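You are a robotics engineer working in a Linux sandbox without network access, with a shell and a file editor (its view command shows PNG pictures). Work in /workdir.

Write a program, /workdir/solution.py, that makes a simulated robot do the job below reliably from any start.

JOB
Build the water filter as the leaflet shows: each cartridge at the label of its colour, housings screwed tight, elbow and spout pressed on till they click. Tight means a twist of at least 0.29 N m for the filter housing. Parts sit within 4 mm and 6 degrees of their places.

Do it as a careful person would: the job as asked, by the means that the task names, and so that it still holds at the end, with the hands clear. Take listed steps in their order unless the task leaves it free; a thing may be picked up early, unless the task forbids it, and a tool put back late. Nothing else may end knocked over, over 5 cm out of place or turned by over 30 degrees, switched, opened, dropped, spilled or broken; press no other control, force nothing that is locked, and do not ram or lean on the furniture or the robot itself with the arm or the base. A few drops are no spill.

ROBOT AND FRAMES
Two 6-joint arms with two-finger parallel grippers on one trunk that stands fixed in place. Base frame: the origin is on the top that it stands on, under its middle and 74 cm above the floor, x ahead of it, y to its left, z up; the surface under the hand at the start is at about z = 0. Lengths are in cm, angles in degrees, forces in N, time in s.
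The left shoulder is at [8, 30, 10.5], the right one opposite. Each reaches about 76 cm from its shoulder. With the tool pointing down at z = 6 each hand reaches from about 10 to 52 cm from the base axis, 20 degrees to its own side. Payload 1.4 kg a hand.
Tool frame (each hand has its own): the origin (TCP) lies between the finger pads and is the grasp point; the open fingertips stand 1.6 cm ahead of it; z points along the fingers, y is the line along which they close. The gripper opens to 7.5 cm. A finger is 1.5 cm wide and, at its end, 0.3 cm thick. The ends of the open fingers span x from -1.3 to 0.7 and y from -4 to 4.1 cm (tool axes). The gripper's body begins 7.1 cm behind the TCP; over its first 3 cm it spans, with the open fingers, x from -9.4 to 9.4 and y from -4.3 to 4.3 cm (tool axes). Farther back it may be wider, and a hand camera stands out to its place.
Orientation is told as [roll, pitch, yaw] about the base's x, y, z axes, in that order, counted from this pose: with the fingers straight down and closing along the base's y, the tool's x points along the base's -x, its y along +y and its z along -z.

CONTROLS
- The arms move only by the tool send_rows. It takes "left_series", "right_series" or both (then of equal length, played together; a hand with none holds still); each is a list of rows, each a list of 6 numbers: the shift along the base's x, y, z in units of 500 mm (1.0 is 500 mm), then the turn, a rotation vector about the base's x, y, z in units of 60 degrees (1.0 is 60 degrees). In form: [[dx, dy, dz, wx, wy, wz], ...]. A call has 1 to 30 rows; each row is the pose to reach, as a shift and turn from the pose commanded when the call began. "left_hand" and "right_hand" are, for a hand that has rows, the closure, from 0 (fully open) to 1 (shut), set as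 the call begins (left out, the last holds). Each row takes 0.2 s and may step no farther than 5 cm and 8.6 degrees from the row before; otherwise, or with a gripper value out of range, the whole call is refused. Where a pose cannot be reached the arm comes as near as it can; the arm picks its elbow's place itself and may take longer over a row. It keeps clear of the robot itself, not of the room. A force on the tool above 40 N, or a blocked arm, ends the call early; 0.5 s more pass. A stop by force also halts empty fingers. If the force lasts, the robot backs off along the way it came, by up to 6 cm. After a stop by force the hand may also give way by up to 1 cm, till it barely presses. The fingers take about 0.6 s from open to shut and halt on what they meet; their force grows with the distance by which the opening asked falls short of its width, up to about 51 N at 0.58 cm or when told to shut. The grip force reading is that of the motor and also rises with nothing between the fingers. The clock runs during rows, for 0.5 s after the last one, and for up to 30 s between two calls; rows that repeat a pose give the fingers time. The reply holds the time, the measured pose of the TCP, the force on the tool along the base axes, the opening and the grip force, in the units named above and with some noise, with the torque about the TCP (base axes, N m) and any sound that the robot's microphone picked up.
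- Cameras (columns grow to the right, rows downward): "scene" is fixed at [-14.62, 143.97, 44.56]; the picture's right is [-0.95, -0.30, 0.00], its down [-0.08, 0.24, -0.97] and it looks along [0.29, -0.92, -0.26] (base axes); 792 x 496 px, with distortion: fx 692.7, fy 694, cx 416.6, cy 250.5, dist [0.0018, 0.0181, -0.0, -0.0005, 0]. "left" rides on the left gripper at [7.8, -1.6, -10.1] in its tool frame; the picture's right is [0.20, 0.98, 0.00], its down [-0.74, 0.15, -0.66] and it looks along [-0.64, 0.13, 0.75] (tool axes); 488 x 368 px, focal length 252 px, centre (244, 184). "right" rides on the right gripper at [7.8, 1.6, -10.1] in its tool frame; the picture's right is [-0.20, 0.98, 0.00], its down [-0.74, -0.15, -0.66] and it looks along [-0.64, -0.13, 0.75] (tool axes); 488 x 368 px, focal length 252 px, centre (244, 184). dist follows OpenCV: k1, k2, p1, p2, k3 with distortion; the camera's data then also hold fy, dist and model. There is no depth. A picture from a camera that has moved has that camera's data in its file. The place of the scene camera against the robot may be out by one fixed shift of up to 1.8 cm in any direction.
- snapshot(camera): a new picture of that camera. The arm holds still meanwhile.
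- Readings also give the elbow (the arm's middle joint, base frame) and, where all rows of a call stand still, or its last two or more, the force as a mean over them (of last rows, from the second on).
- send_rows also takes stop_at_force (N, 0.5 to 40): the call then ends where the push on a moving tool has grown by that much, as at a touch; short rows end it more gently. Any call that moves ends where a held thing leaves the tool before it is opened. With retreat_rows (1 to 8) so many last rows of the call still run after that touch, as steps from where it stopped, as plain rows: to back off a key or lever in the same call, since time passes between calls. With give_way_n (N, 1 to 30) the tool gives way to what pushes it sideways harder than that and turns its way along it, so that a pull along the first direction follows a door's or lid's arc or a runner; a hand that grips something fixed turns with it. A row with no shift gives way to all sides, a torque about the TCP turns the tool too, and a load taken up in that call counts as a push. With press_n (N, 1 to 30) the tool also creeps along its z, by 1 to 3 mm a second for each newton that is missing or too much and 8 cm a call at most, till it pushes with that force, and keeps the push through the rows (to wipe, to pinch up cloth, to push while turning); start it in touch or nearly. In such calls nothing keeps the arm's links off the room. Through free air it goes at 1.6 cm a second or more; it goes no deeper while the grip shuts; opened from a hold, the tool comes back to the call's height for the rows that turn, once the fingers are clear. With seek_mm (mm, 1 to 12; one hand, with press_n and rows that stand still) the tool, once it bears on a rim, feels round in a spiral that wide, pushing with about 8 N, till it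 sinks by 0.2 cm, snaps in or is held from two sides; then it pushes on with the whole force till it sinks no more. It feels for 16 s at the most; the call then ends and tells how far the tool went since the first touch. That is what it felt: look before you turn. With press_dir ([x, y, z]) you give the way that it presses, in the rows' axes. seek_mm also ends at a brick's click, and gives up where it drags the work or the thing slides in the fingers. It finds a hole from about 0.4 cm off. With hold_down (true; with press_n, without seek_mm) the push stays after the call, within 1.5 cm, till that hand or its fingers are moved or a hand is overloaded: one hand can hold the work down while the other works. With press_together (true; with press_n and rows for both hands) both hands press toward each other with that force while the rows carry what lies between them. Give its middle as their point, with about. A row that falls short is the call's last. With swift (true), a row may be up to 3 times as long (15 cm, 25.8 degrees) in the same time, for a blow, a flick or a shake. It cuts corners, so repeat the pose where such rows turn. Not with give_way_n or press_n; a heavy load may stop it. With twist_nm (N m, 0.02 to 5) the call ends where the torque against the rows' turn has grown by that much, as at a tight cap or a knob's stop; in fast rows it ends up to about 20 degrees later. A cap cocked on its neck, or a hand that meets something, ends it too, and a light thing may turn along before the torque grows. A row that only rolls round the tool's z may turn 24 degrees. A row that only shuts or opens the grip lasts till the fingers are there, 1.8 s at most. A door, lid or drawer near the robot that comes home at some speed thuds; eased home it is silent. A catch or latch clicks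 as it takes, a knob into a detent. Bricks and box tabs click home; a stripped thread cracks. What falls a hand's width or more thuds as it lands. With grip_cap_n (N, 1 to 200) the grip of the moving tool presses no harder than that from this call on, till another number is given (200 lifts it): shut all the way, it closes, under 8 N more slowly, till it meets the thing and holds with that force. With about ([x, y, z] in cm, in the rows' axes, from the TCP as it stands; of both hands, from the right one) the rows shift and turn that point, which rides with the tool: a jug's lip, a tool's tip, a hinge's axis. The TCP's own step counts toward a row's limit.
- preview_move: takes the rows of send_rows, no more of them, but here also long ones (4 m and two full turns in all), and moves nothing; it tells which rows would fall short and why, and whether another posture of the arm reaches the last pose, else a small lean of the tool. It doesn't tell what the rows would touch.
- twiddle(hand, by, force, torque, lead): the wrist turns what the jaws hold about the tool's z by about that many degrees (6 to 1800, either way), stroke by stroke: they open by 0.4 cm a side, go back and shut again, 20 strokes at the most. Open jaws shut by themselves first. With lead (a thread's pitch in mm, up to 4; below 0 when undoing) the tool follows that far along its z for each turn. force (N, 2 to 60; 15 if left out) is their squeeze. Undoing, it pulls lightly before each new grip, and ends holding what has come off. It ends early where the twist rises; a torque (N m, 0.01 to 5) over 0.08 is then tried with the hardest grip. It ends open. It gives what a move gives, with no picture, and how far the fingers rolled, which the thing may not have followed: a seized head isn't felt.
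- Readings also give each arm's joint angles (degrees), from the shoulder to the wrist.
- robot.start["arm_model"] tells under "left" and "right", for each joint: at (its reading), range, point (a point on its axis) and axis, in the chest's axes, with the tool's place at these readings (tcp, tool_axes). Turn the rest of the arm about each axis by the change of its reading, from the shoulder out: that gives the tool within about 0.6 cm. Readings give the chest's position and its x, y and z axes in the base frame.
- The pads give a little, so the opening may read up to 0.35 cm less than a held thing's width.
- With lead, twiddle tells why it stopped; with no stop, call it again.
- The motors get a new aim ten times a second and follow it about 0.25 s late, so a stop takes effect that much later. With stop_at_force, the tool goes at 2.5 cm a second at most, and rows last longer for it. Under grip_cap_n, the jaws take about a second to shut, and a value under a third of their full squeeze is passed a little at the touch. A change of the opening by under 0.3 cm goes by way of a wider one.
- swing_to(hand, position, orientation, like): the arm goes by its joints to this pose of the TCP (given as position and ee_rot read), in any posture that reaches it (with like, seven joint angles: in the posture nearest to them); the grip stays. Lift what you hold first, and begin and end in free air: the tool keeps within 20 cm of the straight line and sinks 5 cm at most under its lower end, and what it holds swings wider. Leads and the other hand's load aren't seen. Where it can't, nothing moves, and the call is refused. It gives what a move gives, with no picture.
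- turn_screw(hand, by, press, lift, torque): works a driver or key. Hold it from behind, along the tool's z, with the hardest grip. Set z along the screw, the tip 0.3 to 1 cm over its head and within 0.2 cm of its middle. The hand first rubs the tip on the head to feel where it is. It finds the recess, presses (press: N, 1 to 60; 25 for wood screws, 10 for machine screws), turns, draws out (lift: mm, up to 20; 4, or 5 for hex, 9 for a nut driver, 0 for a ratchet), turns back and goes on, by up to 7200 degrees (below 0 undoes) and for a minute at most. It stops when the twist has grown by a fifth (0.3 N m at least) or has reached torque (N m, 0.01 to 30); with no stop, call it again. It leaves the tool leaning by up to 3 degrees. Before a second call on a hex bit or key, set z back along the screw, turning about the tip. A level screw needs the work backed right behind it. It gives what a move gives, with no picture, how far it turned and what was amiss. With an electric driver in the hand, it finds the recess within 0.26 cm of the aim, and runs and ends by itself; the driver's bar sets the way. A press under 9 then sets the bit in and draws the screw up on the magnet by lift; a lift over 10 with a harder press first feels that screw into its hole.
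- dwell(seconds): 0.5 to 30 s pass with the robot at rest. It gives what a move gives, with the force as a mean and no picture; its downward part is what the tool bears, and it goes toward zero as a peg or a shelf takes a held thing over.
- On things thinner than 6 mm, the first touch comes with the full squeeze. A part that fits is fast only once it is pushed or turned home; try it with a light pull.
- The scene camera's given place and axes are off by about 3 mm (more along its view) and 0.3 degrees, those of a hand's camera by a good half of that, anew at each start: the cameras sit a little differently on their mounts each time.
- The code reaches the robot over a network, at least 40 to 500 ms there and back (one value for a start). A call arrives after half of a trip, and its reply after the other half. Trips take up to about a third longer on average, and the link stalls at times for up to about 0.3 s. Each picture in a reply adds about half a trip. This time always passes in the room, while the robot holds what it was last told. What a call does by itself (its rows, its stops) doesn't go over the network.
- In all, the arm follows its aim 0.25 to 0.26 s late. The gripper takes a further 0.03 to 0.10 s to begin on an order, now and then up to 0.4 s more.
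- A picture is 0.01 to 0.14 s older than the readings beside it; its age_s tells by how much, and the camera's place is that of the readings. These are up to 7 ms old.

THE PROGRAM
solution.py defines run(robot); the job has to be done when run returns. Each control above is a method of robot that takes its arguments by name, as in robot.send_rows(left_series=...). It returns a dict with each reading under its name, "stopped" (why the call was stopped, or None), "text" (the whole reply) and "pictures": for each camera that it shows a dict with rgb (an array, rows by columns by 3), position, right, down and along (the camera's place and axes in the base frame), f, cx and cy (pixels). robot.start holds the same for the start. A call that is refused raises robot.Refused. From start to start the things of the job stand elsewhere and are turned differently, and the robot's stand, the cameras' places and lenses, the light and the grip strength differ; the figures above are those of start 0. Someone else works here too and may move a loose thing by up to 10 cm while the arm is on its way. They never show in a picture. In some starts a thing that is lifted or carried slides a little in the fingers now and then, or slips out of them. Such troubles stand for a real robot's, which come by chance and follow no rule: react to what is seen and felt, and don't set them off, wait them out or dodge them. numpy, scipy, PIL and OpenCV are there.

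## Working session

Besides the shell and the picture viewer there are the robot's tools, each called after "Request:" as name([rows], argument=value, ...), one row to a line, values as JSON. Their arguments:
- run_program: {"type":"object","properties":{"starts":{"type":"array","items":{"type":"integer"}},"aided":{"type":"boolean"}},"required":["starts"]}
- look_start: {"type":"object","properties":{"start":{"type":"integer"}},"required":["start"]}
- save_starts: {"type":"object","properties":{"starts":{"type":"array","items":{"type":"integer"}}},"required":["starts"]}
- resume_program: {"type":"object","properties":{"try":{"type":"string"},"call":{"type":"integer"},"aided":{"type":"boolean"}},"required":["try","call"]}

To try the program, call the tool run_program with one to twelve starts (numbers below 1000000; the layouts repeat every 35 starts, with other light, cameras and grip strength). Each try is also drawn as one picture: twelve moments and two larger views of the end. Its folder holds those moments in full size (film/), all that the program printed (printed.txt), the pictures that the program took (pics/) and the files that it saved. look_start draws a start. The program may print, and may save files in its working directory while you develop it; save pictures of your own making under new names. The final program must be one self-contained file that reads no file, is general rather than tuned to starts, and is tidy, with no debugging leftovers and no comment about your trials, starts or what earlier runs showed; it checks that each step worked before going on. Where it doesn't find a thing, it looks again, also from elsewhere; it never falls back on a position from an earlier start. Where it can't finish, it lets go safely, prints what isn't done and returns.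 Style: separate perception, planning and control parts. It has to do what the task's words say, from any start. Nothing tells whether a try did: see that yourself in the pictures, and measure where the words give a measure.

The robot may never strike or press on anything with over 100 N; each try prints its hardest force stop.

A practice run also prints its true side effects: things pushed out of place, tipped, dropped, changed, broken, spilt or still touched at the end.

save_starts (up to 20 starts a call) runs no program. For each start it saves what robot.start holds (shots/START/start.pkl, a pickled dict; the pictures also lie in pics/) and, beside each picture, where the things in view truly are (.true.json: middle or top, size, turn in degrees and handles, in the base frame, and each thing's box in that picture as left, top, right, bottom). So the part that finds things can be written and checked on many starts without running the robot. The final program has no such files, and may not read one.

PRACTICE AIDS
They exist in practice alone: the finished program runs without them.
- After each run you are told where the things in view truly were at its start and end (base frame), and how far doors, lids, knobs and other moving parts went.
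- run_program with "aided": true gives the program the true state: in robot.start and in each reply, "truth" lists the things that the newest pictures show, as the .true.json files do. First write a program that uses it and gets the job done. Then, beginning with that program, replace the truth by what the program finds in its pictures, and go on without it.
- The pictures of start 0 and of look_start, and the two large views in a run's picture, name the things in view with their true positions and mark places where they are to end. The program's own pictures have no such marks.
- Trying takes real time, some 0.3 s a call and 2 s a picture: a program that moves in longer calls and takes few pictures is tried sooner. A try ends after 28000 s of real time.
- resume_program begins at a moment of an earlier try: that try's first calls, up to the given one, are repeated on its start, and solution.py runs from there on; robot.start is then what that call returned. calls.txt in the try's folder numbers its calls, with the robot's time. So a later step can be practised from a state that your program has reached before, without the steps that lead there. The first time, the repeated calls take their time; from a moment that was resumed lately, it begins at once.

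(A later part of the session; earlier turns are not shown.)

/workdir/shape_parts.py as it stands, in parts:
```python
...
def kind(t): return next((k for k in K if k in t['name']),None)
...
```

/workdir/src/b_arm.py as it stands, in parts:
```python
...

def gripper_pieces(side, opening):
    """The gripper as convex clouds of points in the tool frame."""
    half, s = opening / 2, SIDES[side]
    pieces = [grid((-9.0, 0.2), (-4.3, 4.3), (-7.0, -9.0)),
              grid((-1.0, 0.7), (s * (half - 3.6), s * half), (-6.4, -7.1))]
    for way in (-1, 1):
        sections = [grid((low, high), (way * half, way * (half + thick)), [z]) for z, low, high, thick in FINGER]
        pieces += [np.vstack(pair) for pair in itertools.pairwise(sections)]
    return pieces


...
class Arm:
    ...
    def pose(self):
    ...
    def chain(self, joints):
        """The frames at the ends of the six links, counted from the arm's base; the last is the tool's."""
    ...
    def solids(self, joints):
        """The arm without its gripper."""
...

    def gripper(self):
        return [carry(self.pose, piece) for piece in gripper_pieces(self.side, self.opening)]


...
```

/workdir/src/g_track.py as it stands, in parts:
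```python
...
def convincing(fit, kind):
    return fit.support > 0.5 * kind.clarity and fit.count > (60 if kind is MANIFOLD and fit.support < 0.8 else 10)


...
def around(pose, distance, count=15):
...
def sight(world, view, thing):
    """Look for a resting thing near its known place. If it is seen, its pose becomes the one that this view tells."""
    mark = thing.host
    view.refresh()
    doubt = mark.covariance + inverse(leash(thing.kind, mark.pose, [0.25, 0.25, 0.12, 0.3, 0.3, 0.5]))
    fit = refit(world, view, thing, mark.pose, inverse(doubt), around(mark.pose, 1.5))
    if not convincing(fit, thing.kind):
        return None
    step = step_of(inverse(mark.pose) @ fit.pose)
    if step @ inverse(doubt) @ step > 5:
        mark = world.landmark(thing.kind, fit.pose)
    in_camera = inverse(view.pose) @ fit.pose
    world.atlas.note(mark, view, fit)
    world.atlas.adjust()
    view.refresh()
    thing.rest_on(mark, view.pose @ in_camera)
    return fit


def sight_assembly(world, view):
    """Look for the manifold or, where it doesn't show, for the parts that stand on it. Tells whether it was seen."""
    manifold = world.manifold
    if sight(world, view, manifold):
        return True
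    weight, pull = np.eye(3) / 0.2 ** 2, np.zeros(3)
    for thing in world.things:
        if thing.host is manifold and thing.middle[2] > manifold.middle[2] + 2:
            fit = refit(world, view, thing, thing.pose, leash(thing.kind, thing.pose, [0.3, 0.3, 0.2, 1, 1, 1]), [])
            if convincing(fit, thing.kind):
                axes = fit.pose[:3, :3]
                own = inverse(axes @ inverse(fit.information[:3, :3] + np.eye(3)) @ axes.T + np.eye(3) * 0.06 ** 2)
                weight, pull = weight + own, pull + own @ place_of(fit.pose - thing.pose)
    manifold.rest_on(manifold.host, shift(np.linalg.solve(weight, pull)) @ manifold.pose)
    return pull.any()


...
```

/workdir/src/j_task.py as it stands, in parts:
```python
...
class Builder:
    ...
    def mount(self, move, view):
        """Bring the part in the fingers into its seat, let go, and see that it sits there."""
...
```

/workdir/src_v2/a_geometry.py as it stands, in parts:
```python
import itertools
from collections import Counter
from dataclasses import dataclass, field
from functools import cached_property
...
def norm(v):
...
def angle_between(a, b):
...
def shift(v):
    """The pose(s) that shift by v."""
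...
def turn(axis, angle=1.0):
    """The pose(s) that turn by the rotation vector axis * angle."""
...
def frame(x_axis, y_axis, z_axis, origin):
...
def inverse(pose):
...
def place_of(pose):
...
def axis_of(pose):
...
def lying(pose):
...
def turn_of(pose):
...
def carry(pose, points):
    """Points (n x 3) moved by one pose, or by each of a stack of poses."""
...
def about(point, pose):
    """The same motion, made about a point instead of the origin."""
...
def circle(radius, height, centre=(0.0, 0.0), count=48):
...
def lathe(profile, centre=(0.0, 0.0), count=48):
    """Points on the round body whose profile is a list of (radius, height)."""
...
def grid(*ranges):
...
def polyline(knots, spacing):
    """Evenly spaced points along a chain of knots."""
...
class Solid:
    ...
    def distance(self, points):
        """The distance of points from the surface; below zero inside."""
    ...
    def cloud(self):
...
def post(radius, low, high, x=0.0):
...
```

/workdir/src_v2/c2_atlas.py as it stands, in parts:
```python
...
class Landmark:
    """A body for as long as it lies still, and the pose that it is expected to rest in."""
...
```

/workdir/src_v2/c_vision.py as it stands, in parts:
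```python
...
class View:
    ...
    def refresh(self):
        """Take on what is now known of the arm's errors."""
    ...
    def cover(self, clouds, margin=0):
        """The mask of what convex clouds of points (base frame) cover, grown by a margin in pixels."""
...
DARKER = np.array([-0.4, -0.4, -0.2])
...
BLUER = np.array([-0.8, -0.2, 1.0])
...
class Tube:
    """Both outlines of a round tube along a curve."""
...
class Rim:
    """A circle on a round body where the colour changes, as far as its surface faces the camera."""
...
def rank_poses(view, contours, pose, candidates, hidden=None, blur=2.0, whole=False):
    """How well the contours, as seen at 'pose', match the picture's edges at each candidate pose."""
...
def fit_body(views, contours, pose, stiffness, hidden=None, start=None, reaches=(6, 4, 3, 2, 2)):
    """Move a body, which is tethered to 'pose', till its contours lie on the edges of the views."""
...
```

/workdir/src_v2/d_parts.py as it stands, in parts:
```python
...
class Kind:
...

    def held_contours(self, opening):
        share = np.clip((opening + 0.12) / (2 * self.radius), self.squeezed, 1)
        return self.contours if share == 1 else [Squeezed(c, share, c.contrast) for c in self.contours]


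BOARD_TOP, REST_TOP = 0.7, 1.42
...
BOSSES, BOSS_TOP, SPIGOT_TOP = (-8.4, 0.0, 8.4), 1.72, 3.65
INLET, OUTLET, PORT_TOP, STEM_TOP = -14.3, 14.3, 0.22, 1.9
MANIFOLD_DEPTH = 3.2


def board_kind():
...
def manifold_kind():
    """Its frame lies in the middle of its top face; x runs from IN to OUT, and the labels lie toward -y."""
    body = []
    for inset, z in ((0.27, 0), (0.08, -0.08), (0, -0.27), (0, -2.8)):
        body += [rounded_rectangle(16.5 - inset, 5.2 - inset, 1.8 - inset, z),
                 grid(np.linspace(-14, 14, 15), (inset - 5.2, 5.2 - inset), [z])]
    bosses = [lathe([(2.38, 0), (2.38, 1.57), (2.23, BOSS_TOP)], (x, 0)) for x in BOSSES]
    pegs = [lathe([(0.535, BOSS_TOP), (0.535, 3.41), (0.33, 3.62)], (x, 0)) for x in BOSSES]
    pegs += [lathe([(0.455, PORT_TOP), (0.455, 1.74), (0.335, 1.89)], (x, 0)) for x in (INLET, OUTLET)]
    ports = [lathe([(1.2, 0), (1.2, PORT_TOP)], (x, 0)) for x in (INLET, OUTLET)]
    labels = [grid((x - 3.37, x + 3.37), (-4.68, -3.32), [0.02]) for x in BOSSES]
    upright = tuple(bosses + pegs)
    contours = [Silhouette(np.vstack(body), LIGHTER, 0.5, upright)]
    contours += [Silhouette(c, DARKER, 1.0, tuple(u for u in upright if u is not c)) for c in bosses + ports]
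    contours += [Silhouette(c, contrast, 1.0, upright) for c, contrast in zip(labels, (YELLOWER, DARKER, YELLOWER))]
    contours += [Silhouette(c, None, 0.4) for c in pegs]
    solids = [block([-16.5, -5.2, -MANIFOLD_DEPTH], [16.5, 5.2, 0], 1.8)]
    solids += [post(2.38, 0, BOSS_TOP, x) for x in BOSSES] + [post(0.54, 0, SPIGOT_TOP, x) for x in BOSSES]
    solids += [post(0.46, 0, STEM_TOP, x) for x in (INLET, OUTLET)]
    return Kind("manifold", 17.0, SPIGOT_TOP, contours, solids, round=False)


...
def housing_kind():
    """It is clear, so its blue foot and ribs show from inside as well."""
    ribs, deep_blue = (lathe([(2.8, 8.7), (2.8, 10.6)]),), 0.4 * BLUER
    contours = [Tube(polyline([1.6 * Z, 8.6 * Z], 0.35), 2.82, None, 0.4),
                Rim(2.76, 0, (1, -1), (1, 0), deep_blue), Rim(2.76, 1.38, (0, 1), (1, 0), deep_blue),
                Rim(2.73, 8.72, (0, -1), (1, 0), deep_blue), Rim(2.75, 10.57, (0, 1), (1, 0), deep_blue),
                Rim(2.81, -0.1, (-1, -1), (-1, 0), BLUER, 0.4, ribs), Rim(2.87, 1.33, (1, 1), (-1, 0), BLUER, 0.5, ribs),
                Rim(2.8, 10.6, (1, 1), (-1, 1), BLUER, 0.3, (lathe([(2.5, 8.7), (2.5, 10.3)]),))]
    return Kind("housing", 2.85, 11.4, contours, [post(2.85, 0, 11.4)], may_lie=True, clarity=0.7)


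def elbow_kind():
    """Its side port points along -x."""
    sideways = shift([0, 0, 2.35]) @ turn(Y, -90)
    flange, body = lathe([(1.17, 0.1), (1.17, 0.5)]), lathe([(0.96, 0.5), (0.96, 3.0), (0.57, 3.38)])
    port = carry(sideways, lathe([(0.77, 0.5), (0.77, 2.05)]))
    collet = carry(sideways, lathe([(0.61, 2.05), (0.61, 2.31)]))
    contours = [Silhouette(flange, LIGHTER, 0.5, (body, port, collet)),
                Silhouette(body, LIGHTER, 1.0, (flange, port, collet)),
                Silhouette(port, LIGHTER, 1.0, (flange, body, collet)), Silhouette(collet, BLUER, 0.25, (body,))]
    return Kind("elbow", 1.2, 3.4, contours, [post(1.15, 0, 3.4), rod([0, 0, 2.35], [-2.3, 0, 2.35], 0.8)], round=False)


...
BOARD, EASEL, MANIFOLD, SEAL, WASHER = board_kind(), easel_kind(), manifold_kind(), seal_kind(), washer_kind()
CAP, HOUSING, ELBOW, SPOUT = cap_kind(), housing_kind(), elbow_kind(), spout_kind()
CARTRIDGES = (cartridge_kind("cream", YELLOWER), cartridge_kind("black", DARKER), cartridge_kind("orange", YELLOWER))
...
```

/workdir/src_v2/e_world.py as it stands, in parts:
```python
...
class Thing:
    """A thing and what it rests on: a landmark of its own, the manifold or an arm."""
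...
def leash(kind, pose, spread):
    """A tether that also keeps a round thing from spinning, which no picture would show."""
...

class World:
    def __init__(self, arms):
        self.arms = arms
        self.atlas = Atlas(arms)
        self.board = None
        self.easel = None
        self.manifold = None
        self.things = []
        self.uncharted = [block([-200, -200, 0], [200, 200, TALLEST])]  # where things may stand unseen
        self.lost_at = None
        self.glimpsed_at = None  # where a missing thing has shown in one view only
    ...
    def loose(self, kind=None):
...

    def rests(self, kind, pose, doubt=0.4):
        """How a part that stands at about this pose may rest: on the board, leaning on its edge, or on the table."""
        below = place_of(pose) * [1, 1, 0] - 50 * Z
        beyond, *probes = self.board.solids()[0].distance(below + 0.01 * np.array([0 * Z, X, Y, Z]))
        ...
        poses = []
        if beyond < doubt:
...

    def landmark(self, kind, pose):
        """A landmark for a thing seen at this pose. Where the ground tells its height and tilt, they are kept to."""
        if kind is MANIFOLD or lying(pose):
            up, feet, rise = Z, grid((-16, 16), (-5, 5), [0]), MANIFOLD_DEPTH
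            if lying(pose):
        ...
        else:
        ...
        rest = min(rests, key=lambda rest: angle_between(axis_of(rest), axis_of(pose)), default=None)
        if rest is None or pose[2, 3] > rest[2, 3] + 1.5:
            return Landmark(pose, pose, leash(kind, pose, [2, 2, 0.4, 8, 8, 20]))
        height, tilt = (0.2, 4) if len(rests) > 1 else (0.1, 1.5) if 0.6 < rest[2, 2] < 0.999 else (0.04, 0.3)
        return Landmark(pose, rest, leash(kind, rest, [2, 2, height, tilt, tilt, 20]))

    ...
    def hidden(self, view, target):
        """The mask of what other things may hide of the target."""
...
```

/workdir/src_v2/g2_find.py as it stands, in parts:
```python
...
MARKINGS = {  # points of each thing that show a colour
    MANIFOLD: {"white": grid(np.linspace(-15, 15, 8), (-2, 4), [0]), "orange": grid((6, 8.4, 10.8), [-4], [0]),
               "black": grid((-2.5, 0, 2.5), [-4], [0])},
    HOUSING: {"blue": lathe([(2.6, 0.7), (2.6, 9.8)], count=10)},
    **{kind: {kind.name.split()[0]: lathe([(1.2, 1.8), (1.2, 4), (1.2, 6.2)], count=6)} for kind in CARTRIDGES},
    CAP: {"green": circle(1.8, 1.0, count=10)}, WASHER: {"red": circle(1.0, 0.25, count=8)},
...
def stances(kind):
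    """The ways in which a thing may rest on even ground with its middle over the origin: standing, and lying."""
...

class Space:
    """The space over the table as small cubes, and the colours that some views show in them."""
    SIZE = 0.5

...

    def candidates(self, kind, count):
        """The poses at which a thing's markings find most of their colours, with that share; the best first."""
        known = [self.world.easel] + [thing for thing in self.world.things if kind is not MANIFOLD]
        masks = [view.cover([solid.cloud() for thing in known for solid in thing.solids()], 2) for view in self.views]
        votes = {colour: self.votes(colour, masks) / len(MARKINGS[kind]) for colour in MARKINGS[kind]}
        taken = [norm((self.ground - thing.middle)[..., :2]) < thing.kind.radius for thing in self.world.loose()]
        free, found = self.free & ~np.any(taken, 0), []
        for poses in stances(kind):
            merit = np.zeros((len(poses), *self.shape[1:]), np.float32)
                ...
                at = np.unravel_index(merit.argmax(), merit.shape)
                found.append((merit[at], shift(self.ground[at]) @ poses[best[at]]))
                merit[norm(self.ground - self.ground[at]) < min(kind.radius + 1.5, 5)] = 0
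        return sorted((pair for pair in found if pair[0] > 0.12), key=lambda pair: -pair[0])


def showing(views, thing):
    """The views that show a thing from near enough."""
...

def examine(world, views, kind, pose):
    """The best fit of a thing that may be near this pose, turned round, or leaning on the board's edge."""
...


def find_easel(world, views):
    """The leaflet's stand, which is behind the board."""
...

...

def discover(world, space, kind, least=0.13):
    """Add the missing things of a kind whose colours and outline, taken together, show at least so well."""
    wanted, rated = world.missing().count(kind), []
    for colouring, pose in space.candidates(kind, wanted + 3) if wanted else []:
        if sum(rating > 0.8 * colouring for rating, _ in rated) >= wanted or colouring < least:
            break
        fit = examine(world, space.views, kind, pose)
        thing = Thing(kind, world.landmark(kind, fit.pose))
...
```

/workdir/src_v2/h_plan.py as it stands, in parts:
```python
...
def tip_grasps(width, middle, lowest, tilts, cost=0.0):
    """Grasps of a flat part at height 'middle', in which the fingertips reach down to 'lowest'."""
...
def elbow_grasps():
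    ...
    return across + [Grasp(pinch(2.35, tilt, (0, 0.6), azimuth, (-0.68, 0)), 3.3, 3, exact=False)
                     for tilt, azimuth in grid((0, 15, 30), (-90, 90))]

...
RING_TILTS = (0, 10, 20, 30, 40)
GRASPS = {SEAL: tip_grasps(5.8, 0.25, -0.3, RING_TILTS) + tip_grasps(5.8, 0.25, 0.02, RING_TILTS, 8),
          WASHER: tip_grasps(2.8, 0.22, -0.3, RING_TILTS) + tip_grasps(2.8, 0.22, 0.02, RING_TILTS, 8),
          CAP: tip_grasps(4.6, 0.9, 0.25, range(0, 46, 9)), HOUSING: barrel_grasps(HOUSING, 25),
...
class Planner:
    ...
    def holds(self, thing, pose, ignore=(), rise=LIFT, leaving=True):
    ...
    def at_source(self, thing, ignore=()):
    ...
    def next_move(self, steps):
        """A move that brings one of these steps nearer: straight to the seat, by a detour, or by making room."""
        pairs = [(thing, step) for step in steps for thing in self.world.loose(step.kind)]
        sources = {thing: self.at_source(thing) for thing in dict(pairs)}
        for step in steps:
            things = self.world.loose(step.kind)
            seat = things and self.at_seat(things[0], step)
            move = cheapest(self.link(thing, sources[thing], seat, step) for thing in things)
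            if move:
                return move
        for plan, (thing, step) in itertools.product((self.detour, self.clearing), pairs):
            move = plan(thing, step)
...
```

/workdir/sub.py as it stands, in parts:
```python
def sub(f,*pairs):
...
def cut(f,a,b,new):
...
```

```bash
cd /workdir && python - <<'E'
from sub import *
cut('src/d_parts.py','    ribs, deep_blue =','\n\n\ndef elbow_kind','''    ribs, outside, inside = (lathe([(2.85, 8.8), (2.85, 10.7)]),), 0.5 * BLUER + 0.15 * DARKER, 0.7 * (BLUER + DARKER)
    contours = [Tube(polyline([1.6 * Z, 8.6 * Z], 0.35), 2.85, None, 0.5),
                Rim(2.78, 0.08, (1, -1), (1, 0), outside), Rim(2.78, 1.32, (0, 1), (1, 0), outside),
                Rim(2.78, 8.74, (0, -1), (1, 0), outside), Rim(2.78, 10.62, (0, 1), (1, 0), outside),
                Rim(2.77, -0.1, (-1, -1), (-1, 0), inside, 0.4, ribs),
                Rim(2.77, 1.38, (1, 1), (-1, 0), inside, 0.5, ribs), Rim(2.76, 10.61, (1, 1), (-1, 0.3), inside, 0.4)]
    return Kind("housing", 2.85, 11.4, contours, [post(2.85, 0, 11.4)], may_lie=True, clarity=0.75)''')
sub('src/d_parts.py','''    def held_contours(self, opening):
        share =''','''    def held_contours(self, opening):
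        """Between the fingers a soft part is squeezed, and a white one lies in their shade."""
        if not self.round:
            return [replace(contour, contrast=None) for contour in self.contours]
        share =''')
sub('src/a_geometry.py','import itertools\n','import copy\nimport itertools\n','dataclass, field','dataclass, field, replace')
sub('src/g_track.py','''    return fit.support > 0.5 * kind.clarity and fit.count > (60 if kind is MANIFOLD and fit.support < 0.8 else 10)''',
'''    enough = 10 if kind is not MANIFOLD else 25 if fit.support > 0.8 else 60
    return fit.support > 0.5 * kind.clarity and fit.count > enough''',
'''    view.refresh()
    slides =''','''    view.refresh()
    view = copy.copy(view)
    view.blocked = view.cover(view.arm.gripper(before_load=True), 2)
    slides =''','''        if thing.host is manifold and thing.middle[2] > manifold.middle[2] + 2:
''','''        if thing.host is manifold and thing.middle[2] > manifold.middle[2] + 2:
''')
sub('src/b_arm.py','''def gripper_pieces(side, opening):
    """The gripper as convex clouds of points in the tool frame."""''','''def gripper_pieces(side, opening, ways=(-1, 1)):
    """The gripper, with its fingers on these sides of y, as convex clouds of points in the tool frame."""''',
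'''    for way in (-1, 1):
        sections''','''    for way in ways:
        sections''','''    def gripper(self):
        return [carry(self.pose, piece) for piece in gripper_pieces(self.side, self.opening)]''',
'''    def gripper(self, before_load=False):
        """The gripper's pieces, or only those that can come between its camera and what it holds."""
        ways = [way for way in (-1, 1) if not before_load or way * self.mount[1, 3] > self.opening / 2 - 0.1]
        return [carry(self.pose, piece) for piece in gripper_pieces(self.side, self.opening, ways)]''')
sub('src/h_plan.py','tip_grasps(5.8, 0.25, -0.3, RING_TILTS)','tip_grasps(5.8, 0.25, -0.4, RING_TILTS)','tip_grasps(2.8, 0.22, -0.3, RING_TILTS)','tip_grasps(2.8, 0.22, -0.4, RING_TILTS)',
'grid((0, 15, 30), (-90, 90))]','grid((0, 15, 30, 45, 60), (-90, 90))]',
'''        pairs = [(thing, step) for step in steps for thing in self.world.loose(step.kind)]
        sources = {thing: self.at_source(thing) for thing in dict(pairs)}
        for step in steps:
            things = self.world.loose(step.kind)
''','''        pairs = [(thing, step) for step in steps for thing in self.world.loose(step.kind)]
        stray = next((thing for thing, _ in pairs if self.world.over_manifold(thing.middle)), None)
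        if stray:
            pairs = [pair for pair in pairs if pair[0] is stray]
            steps = sorted(steps, key=lambda step: norm(place_of(self.world.manifold.pose @ step.seat) - stray.middle))
        sources = {thing: self.at_source(thing) for thing in dict(pairs)}
        for step in steps:
            things = [thing for thing in sources if thing.kind is step.kind]
''')
sub('src/e_world.py','''    def rests(self, kind''','''    def over_manifold(self, points):
        """Which points lie on or above the manifold's top face."""
        return self.manifold.solids()[0].distance(points * [1, 1, 0] + Z * (self.manifold.pose[2, 3] - 1.5)) < 0

    def rests(self, kind''','''        if kind is MANIFOLD or lying(pose):
            up,''','''        if kind is MANIFOLD or kind.may_lie and lying(pose):
            up,''','''        if rest is None or pose[2, 3] > rest[2, 3] + 1.5:''','''        if rest is None or pose[2, 3] > rest[2, 3] + 1.0 or angle_between(axis_of(rest), axis_of(pose)) > 12:''')
sub('src/g2_find.py','''

class Space:''','''

def falls(kind):
    """The ways in which a part may come to rest after a fall, with its markings over the origin."""
    poses = turn(Z, np.arange(0, 360, 30))[:, None] @ turn(Y, [20, 40, 65, 90] + [115] * (kind is HOUSING))
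    poses = np.vstack([*poses, turn(Y, [0, 180] if kind in (CAP, HOUSING) else [0])])
    if not kind.round:
        poses = np.vstack(turn(Z, np.arange(0, 360, 15))[:, None] @ turn(X if kind is ELBOW else Y, [0, -95, 95]))
    shape = [solid.cloud() for solid in kind.solids] + [circle(kind.radius, 0)]
    offsets = carry(poses, np.vstack(list(MARKINGS[kind].values()))).mean(1)
    offsets[:, 2] = carry(poses, np.vstack(shape))[..., 2].min(1)
    return shift(-offsets) @ poses


class Space:''','''    def candidates(self, kind, count):''','''    def candidates(self, kind, count, fallen):''',
'''        known = [self.world.easel] + [thing for thing in self.world.things if kind is not MANIFOLD]
        masks = [view.cover([solid.cloud() for thing in known for solid in thing.solids()], 2) for view in self.views]
''','''        world, ground = self.world, self.ground.copy()
        known = [world.easel] + [thing for thing in world.things if kind is not MANIFOLD]
        clouds = {thing: [solid.cloud() for solid in thing.solids()] for thing in known}
        if fallen:
            ground[world.over_manifold(ground), 2] = world.manifold.pose[2, 3]
            if kind not in (CARTRIDGES[0], ELBOW):
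                clouds[world.manifold] = [carry(world.manifold.pose, label) for label in LABELS]
        masks = [view.cover(itertools.chain(*clouds.values()), 2) for view in self.views]
''','''        taken = [norm((self.ground - thing.middle)[..., :2]) < thing.kind.radius for thing in self.world.loose()]''',
'''        taken = [norm((ground - thing.middle)[..., :2]) < thing.kind.radius for thing in world.loose()]''',
'''        for poses in stances(kind):''','''        for poses in shift([0 * Z, BOSS_TOP * Z])[:, None] @ falls(kind) if fallen else stances(kind):''',
'''shift(self.ground[at]) @ poses[best[at]]))
                merit[norm(self.ground - self.ground[at]) <''','''shift(ground[at]) @ poses[best[at]]))
                merit[norm((ground - ground[at])[..., :2]) <''')
cut('src/g2_find.py','def examine(','def find_easel','''def standings(world, kind, pose):
    """What a thing seen at about this pose may truly be: turned round, or leaning on the board's edge."""
    middle = carry(pose, [Z * kind.height / 2])[0]
    yaws = {ELBOW: range(0, 360, 30), SPOUT: range(0, 360, 15), HOUSING: (0, 180) if lying(pose) else [0]}
    rests = [pose] if kind is MANIFOLD or lying(pose) else world.rests(kind, pose, 1.5)
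    for rest, yaw in itertools.product(rests, yaws.get(kind, [0])):
        start = rest if kind is SPOUT else shift((middle - carry(rest, [Z * kind.height / 2])[0]) * [1, 1, 0]) @ rest
        yield about(middle, turn(Z, yaw)) @ start if lying(pose) else start @ turn(Z, yaw)


def examine(world, views, kind, pose, fallen):
    """The best fit of a thing whose markings show at about this pose."""
    thing = Thing(kind, world.landmark(kind, pose))
    views = showing(views, thing)
    masks = [world.hidden(view, thing) for view in views]
    guesses = standings(world, kind, pose)
    if fallen:
        guesses = falls(kind)
        guesses = shift(place_of(pose - guesses[norm(turn_of(guesses @ inverse(pose))).argmin()])) @ guesses
    starts, fits = [], []
    for guess in guesses:
        trials = around(guess, 1.5, 11)
        merit = sum((rank_poses(view, kind.contours, guess, trials, mask) for view, mask in zip(views, masks)),
                    np.zeros(len(trials)))
        starts.append((merit.max(), trials[merit.argmax()]))
    for _, start in sorted(starts, key=lambda pair: -pair[0])[:12]:
        for reaches in ((6, 4), (3, 2)):
            mark = adrift(kind, start) if fallen else world.landmark(kind, start)
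            fit = fit_body(views, kind.contours, mark.expected, mark.stiffness, masks, start, reaches)
            start = fit.pose
        fits.append(fit)
    return max(fits, key=lambda fit: fit.count * fit.support)


''')
sub('src/g2_find.py','''def discover(world, space, kind, least=0.13):''','''def discover(world, space, kind, least=0.13, fallen=False):''',
'space.candidates(kind, wanted + 3) if','space.candidates(kind, wanted + 3, fallen) if','examine(world, space.views, kind, pose)','examine(world, space.views, kind, pose, fallen)')
sub('src/e_world.py','''            return Landmark(pose, pose, leash(kind, pose, [2, 2, 0.4, 8, 8, 20]))
''','''            return adrift(kind, pose)
''','''

class World:''','''

def adrift(kind, pose):
    """A landmark for a thing of which it isn't known what it rests on."""
    return Landmark(pose, pose, leash(kind, pose, [2, 2, 0.4, 8, 8, 20]))


class World:''')
sub('src/d_parts.py','''    labels = [grid((x - 3.37, x + 3.37), (-4.68, -3.32), [0.02]) for x in BOSSES]
''','','zip(labels,','zip(LABELS,','MANIFOLD_DEPTH = 3.2\n','MANIFOLD_DEPTH = 3.2\nLABELS = [grid((x - 3.37, x + 3.37), (-4.68, -3.32), [0.02]) for x in BOSSES]\n')
E
sed -n '/^class Solid/,/^def post/p' src/a_geometry.py; grep -n "def lying" -A3 src/a_geometry.py; cat sv.py tdet.py
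```

```text
class Solid:
    """A block whose upright edges are rounded, at most to a cylinder."""
    pose: np.ndarray
    half: np.ndarray
    radius: float = 0.0

    def moved(self, pose):
        return Solid(pose @ self.pose, self.half, self.radius)

    def distance(self, points):
        """The distance of points from the surface; below zero inside."""
        beyond = np.abs((points - place_of(self.pose)) @ self.pose[:3, :3]) - self.half
        flat = beyond[..., :2] + self.radius
        side, top = norm(np.maximum(flat, 0)) + np.minimum(flat.max(-1), 0) - self.radius, beyond[..., 2]
        return np.hypot(np.maximum(side, 0), np.maximum(top, 0)) + np.minimum(np.maximum(side, top), 0)

    def bounds(self):
        extent = np.abs(self.pose[:3, :3]) @ self.half
        return place_of(self.pose) - extent, place_of(self.pose) + extent

    def cloud(self):
        rim = rounded_rectangle(*self.half[:2], self.radius, self.half[2])[::4]
        return carry(self.pose, np.vstack([rim, -rim]))


def block(low, high, radius=0.0):
    return Solid(shift(np.add(low, high) / 2), np.subtract(high, low) / 2, radius)


def rod(start, end, radius):
    way = np.subtract(end, start)
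    return Solid(shift(np.add(start, end) / 2) @ swing(Z, way), np.array([radius, radius, norm(way) / 2]), radius)


def post(radius, low, high, x=0.0):
80:def lying(pose):
81-    return abs(pose[2, 2]) < 0.6
82-
83-
from rep import *
import os,time
exec(open('truthlib.py').read())
def survey(d):
    """world (board + calibrated arms, no things), tour views, truth"""
    R=load(d); st=R[0][2]; chest=np.array(st['chest position']); M=st['arm_model']
    arms=[Arm(s,chest+[*M[s]['point'][0][:2],M[s]['point'][1][2]]) for s in SIDES]; W=World(arms); setread(arms,st)
    for a in arms: a.home=a.joints
    scene=W.view(st['pictures']['scene']); W.board=find_board(scene); views=[]; T=list(st.get('truth',[]))
    for n,k,r in R[1:]:
        if isinstance(r,str): continue
        if n=='snapshot':
            c=k['camera']; T+=r.get('truth',[])
            if c=='scene': continue
            p=dict(r['pictures'][c]); p['rgb']=cv2.imdecode(p['rgb'],1); views.append(W.view(p,arms[c=='right']))
            if len(views)==(14 if d[5:8]<'012' else 16): break
        else: setread(arms,r)
    views=views[2:]
    f=d+'/cal.pkl'
    if os.path.exists(f):
        e,bp,S=pickle.load(open(f,'rb')); W.board.host.pose=bp
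        for a,x in zip(arms,e): a.errors=x
        W.atlas.sightings=[Sighting(W.board.host,arms[i],*x) for i,*x in S]
        for v in views: v.refresh()
    else:
        calibrate_on_board(W,views); pickle.dump(([a.errors for a in arms],W.board.host.pose,[(arms.index(s.arm),s.joints,s.in_hand,s.weight) for s in W.atlas.sightings]),open(f,'wb'))
    TT=[]; W.casts=colour_casts(W,views)
    for t in T:
        if t['name'] in KINDS and all(norm(np.subtract(t['centre'],o['centre']))>1 for o in TT): TT.append(t)
    return W,views,[(KINDS[t['name']],true_pose(t,place_of(W.board.pose))) for t in TT]
DIRS=sorted(glob.glob('runs/011_*'))+sorted(glob.glob('runs/012_*'))+['runs/010_start8','runs/010_start12','runs/010_start19']
if __name__=='__main__':
    W,V,T=survey(sys.argv[1])
    ims=[draw(v,[(carry(p,np.vstack([trace(v,k.contours,p).points]))[::3],(255,0,255)) for k,p in T if v.depth(place_of(p))>5],1) for v in V]
    ims=[cv2.resize(i,None,fx=.85,fy=.85,interpolation=cv2.INTER_AREA) for i in ims]
    cv2.imwrite('v/a.png',np.vstack([np.hstack(ims[i:i+4]) for i in range(0,12,4)])[...,::-1])
from sv import *
import g2_find
def nm(k): return k.name[:2] if k not in CARTRIDGES else 'C'+k.name[0]
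for d in (DIRS[int(sys.argv[1])::2] if len(sys.argv[1])==1 else sys.argv[1:]):
    W,V,T=survey(d); t0=time.time(); R=[]
    ex=g2_find.examine; ca=Space.candidates
    def cand(self,kind,n):
        o=ca(self,kind,n); R.extend([kind,c,p] for c,p in o); return o
    def exa(w,v,k,p):
        f=ex(w,v,k,p); [r.append(f) for r in R if r[2] is p]; return f
    Space.candidates=cand; g2_find.examine=exa
    take_stock(W,V); Space.candidates=ca; g2_find.examine=ex
    o=[]
    for k,p in T:
        mid=place_of(p@shift(Z*k.height/2)); L=[t for t in W.things if t.kind is k]
        th=min(L,key=lambda t:norm(t.middle-mid),default=None)
        if th is None: o.append(nm(k)+' MISSED'); continue
        e=norm(th.middle-mid-(place_of(W.manifold.pose)-place_of([p for k,p in T if k is MANIFOLD][0]))); a=angle_between(axis_of(p),axis_of(th.pose)) if k.round else norm(turn_of(inverse(p)@th.pose))
        if k in CARTRIDGES or k in (SEAL,WASHER): a=min(a,180-a)
        if e>.7 or a>6: o.append(f'{nm(k)} err {e:.1f} {a:.0f}')
    rt=lambda r:r[1]*(r[3].support/r[0].clarity-.2); near=lambda r,t:t.kind is r[0] and norm(t.middle-Thing(t.kind,r[3]).middle)<2
    R=[r for r in R if len(r)>3]; good=[max([r for r in R if near(r,t)],key=rt) for t in W.things]
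    bad=[r for r in R if not any(near(r,t) for t in W.things)]
    f=lambda r:f'{nm(r[0])}{r[1]:.2f}/{r[3].support/r[0].clarity:.2f}/{r[3].witnesses}'.replace('0.','.')
    print(d[5:],f'{time.time()-t0:.0f}s',[k.name for k in W.missing()],o,'low',*map(f,sorted(good,key=rt)[:3]),'| false',*map(f,sorted(bad,key=lambda r:-rt(r))[:2]),flush=True)
    ims=[]
    for k in (ELBOW,SPOUT):
        for t in W.loose(k):
            for v in sorted(showing(V,t),key=lambda v:-v.shows(v.project(np.vstack([s.cloud() for s in t.solids()]))).mean()/norm(v.eye-t.middle))[:2]:
                ims.append(cv2.resize(draw(v,[(carry(t.pose,trace(v,k.contours,t.pose).points)[::2],(255,0,255))],3,25 if k is ELBOW else 60),(200,200)))
    ims+=[np.zeros((200,200,3),np.uint8)]*4; cv2.imwrite(f'v/det_{d[5:]}.png',np.hstack(ims[:4])[...,::-1])
```

```bash
cd /workdir; wc -l src/*.py; ls
```

```text
   185 src/a_geometry.py
   178 src/b_arm.py
    86 src/c2_atlas.py
   288 src/c_vision.py
   168 src/d_parts.py
   167 src/e_world.py
    72 src/f_detect.py
   233 src/g2_find.py
   144 src/g_track.py
   427 src/h_plan.py
   132 src/i_control.py
   322 src/j_task.py
  2402 total
base0.py
build.py
cal5.pkl
crop.py
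dev.py
dump.py
dump2.py
e1.py
e2.py
e3.py
ev.py
exp1.py
exp2.py
exp3.py
exp4.py
explib.py
fing.py
fr.py
geo.py
gripmask.pkl
hfit.py
hook.py
hs.py
kin.py
lg
ll
manposes.pkl
mont.py
par
pics
q.py
rep.py
runs
shape_man.py
shape_parts.py
shapefit.py
shots
solution.py
spoutviews.pkl
src
src_v1
src_v2
st.py
start0
sub.py
sv.py
t1.py
t10.py
t11.py
t12.py
t13.py
t14.py
t15.py
t2.py
t3.py
t4.py
t5.py
t6.py
t7.py
t8.py
t9.py
tdet.py
tplan.py
tr.py
truthlib.py
v
```

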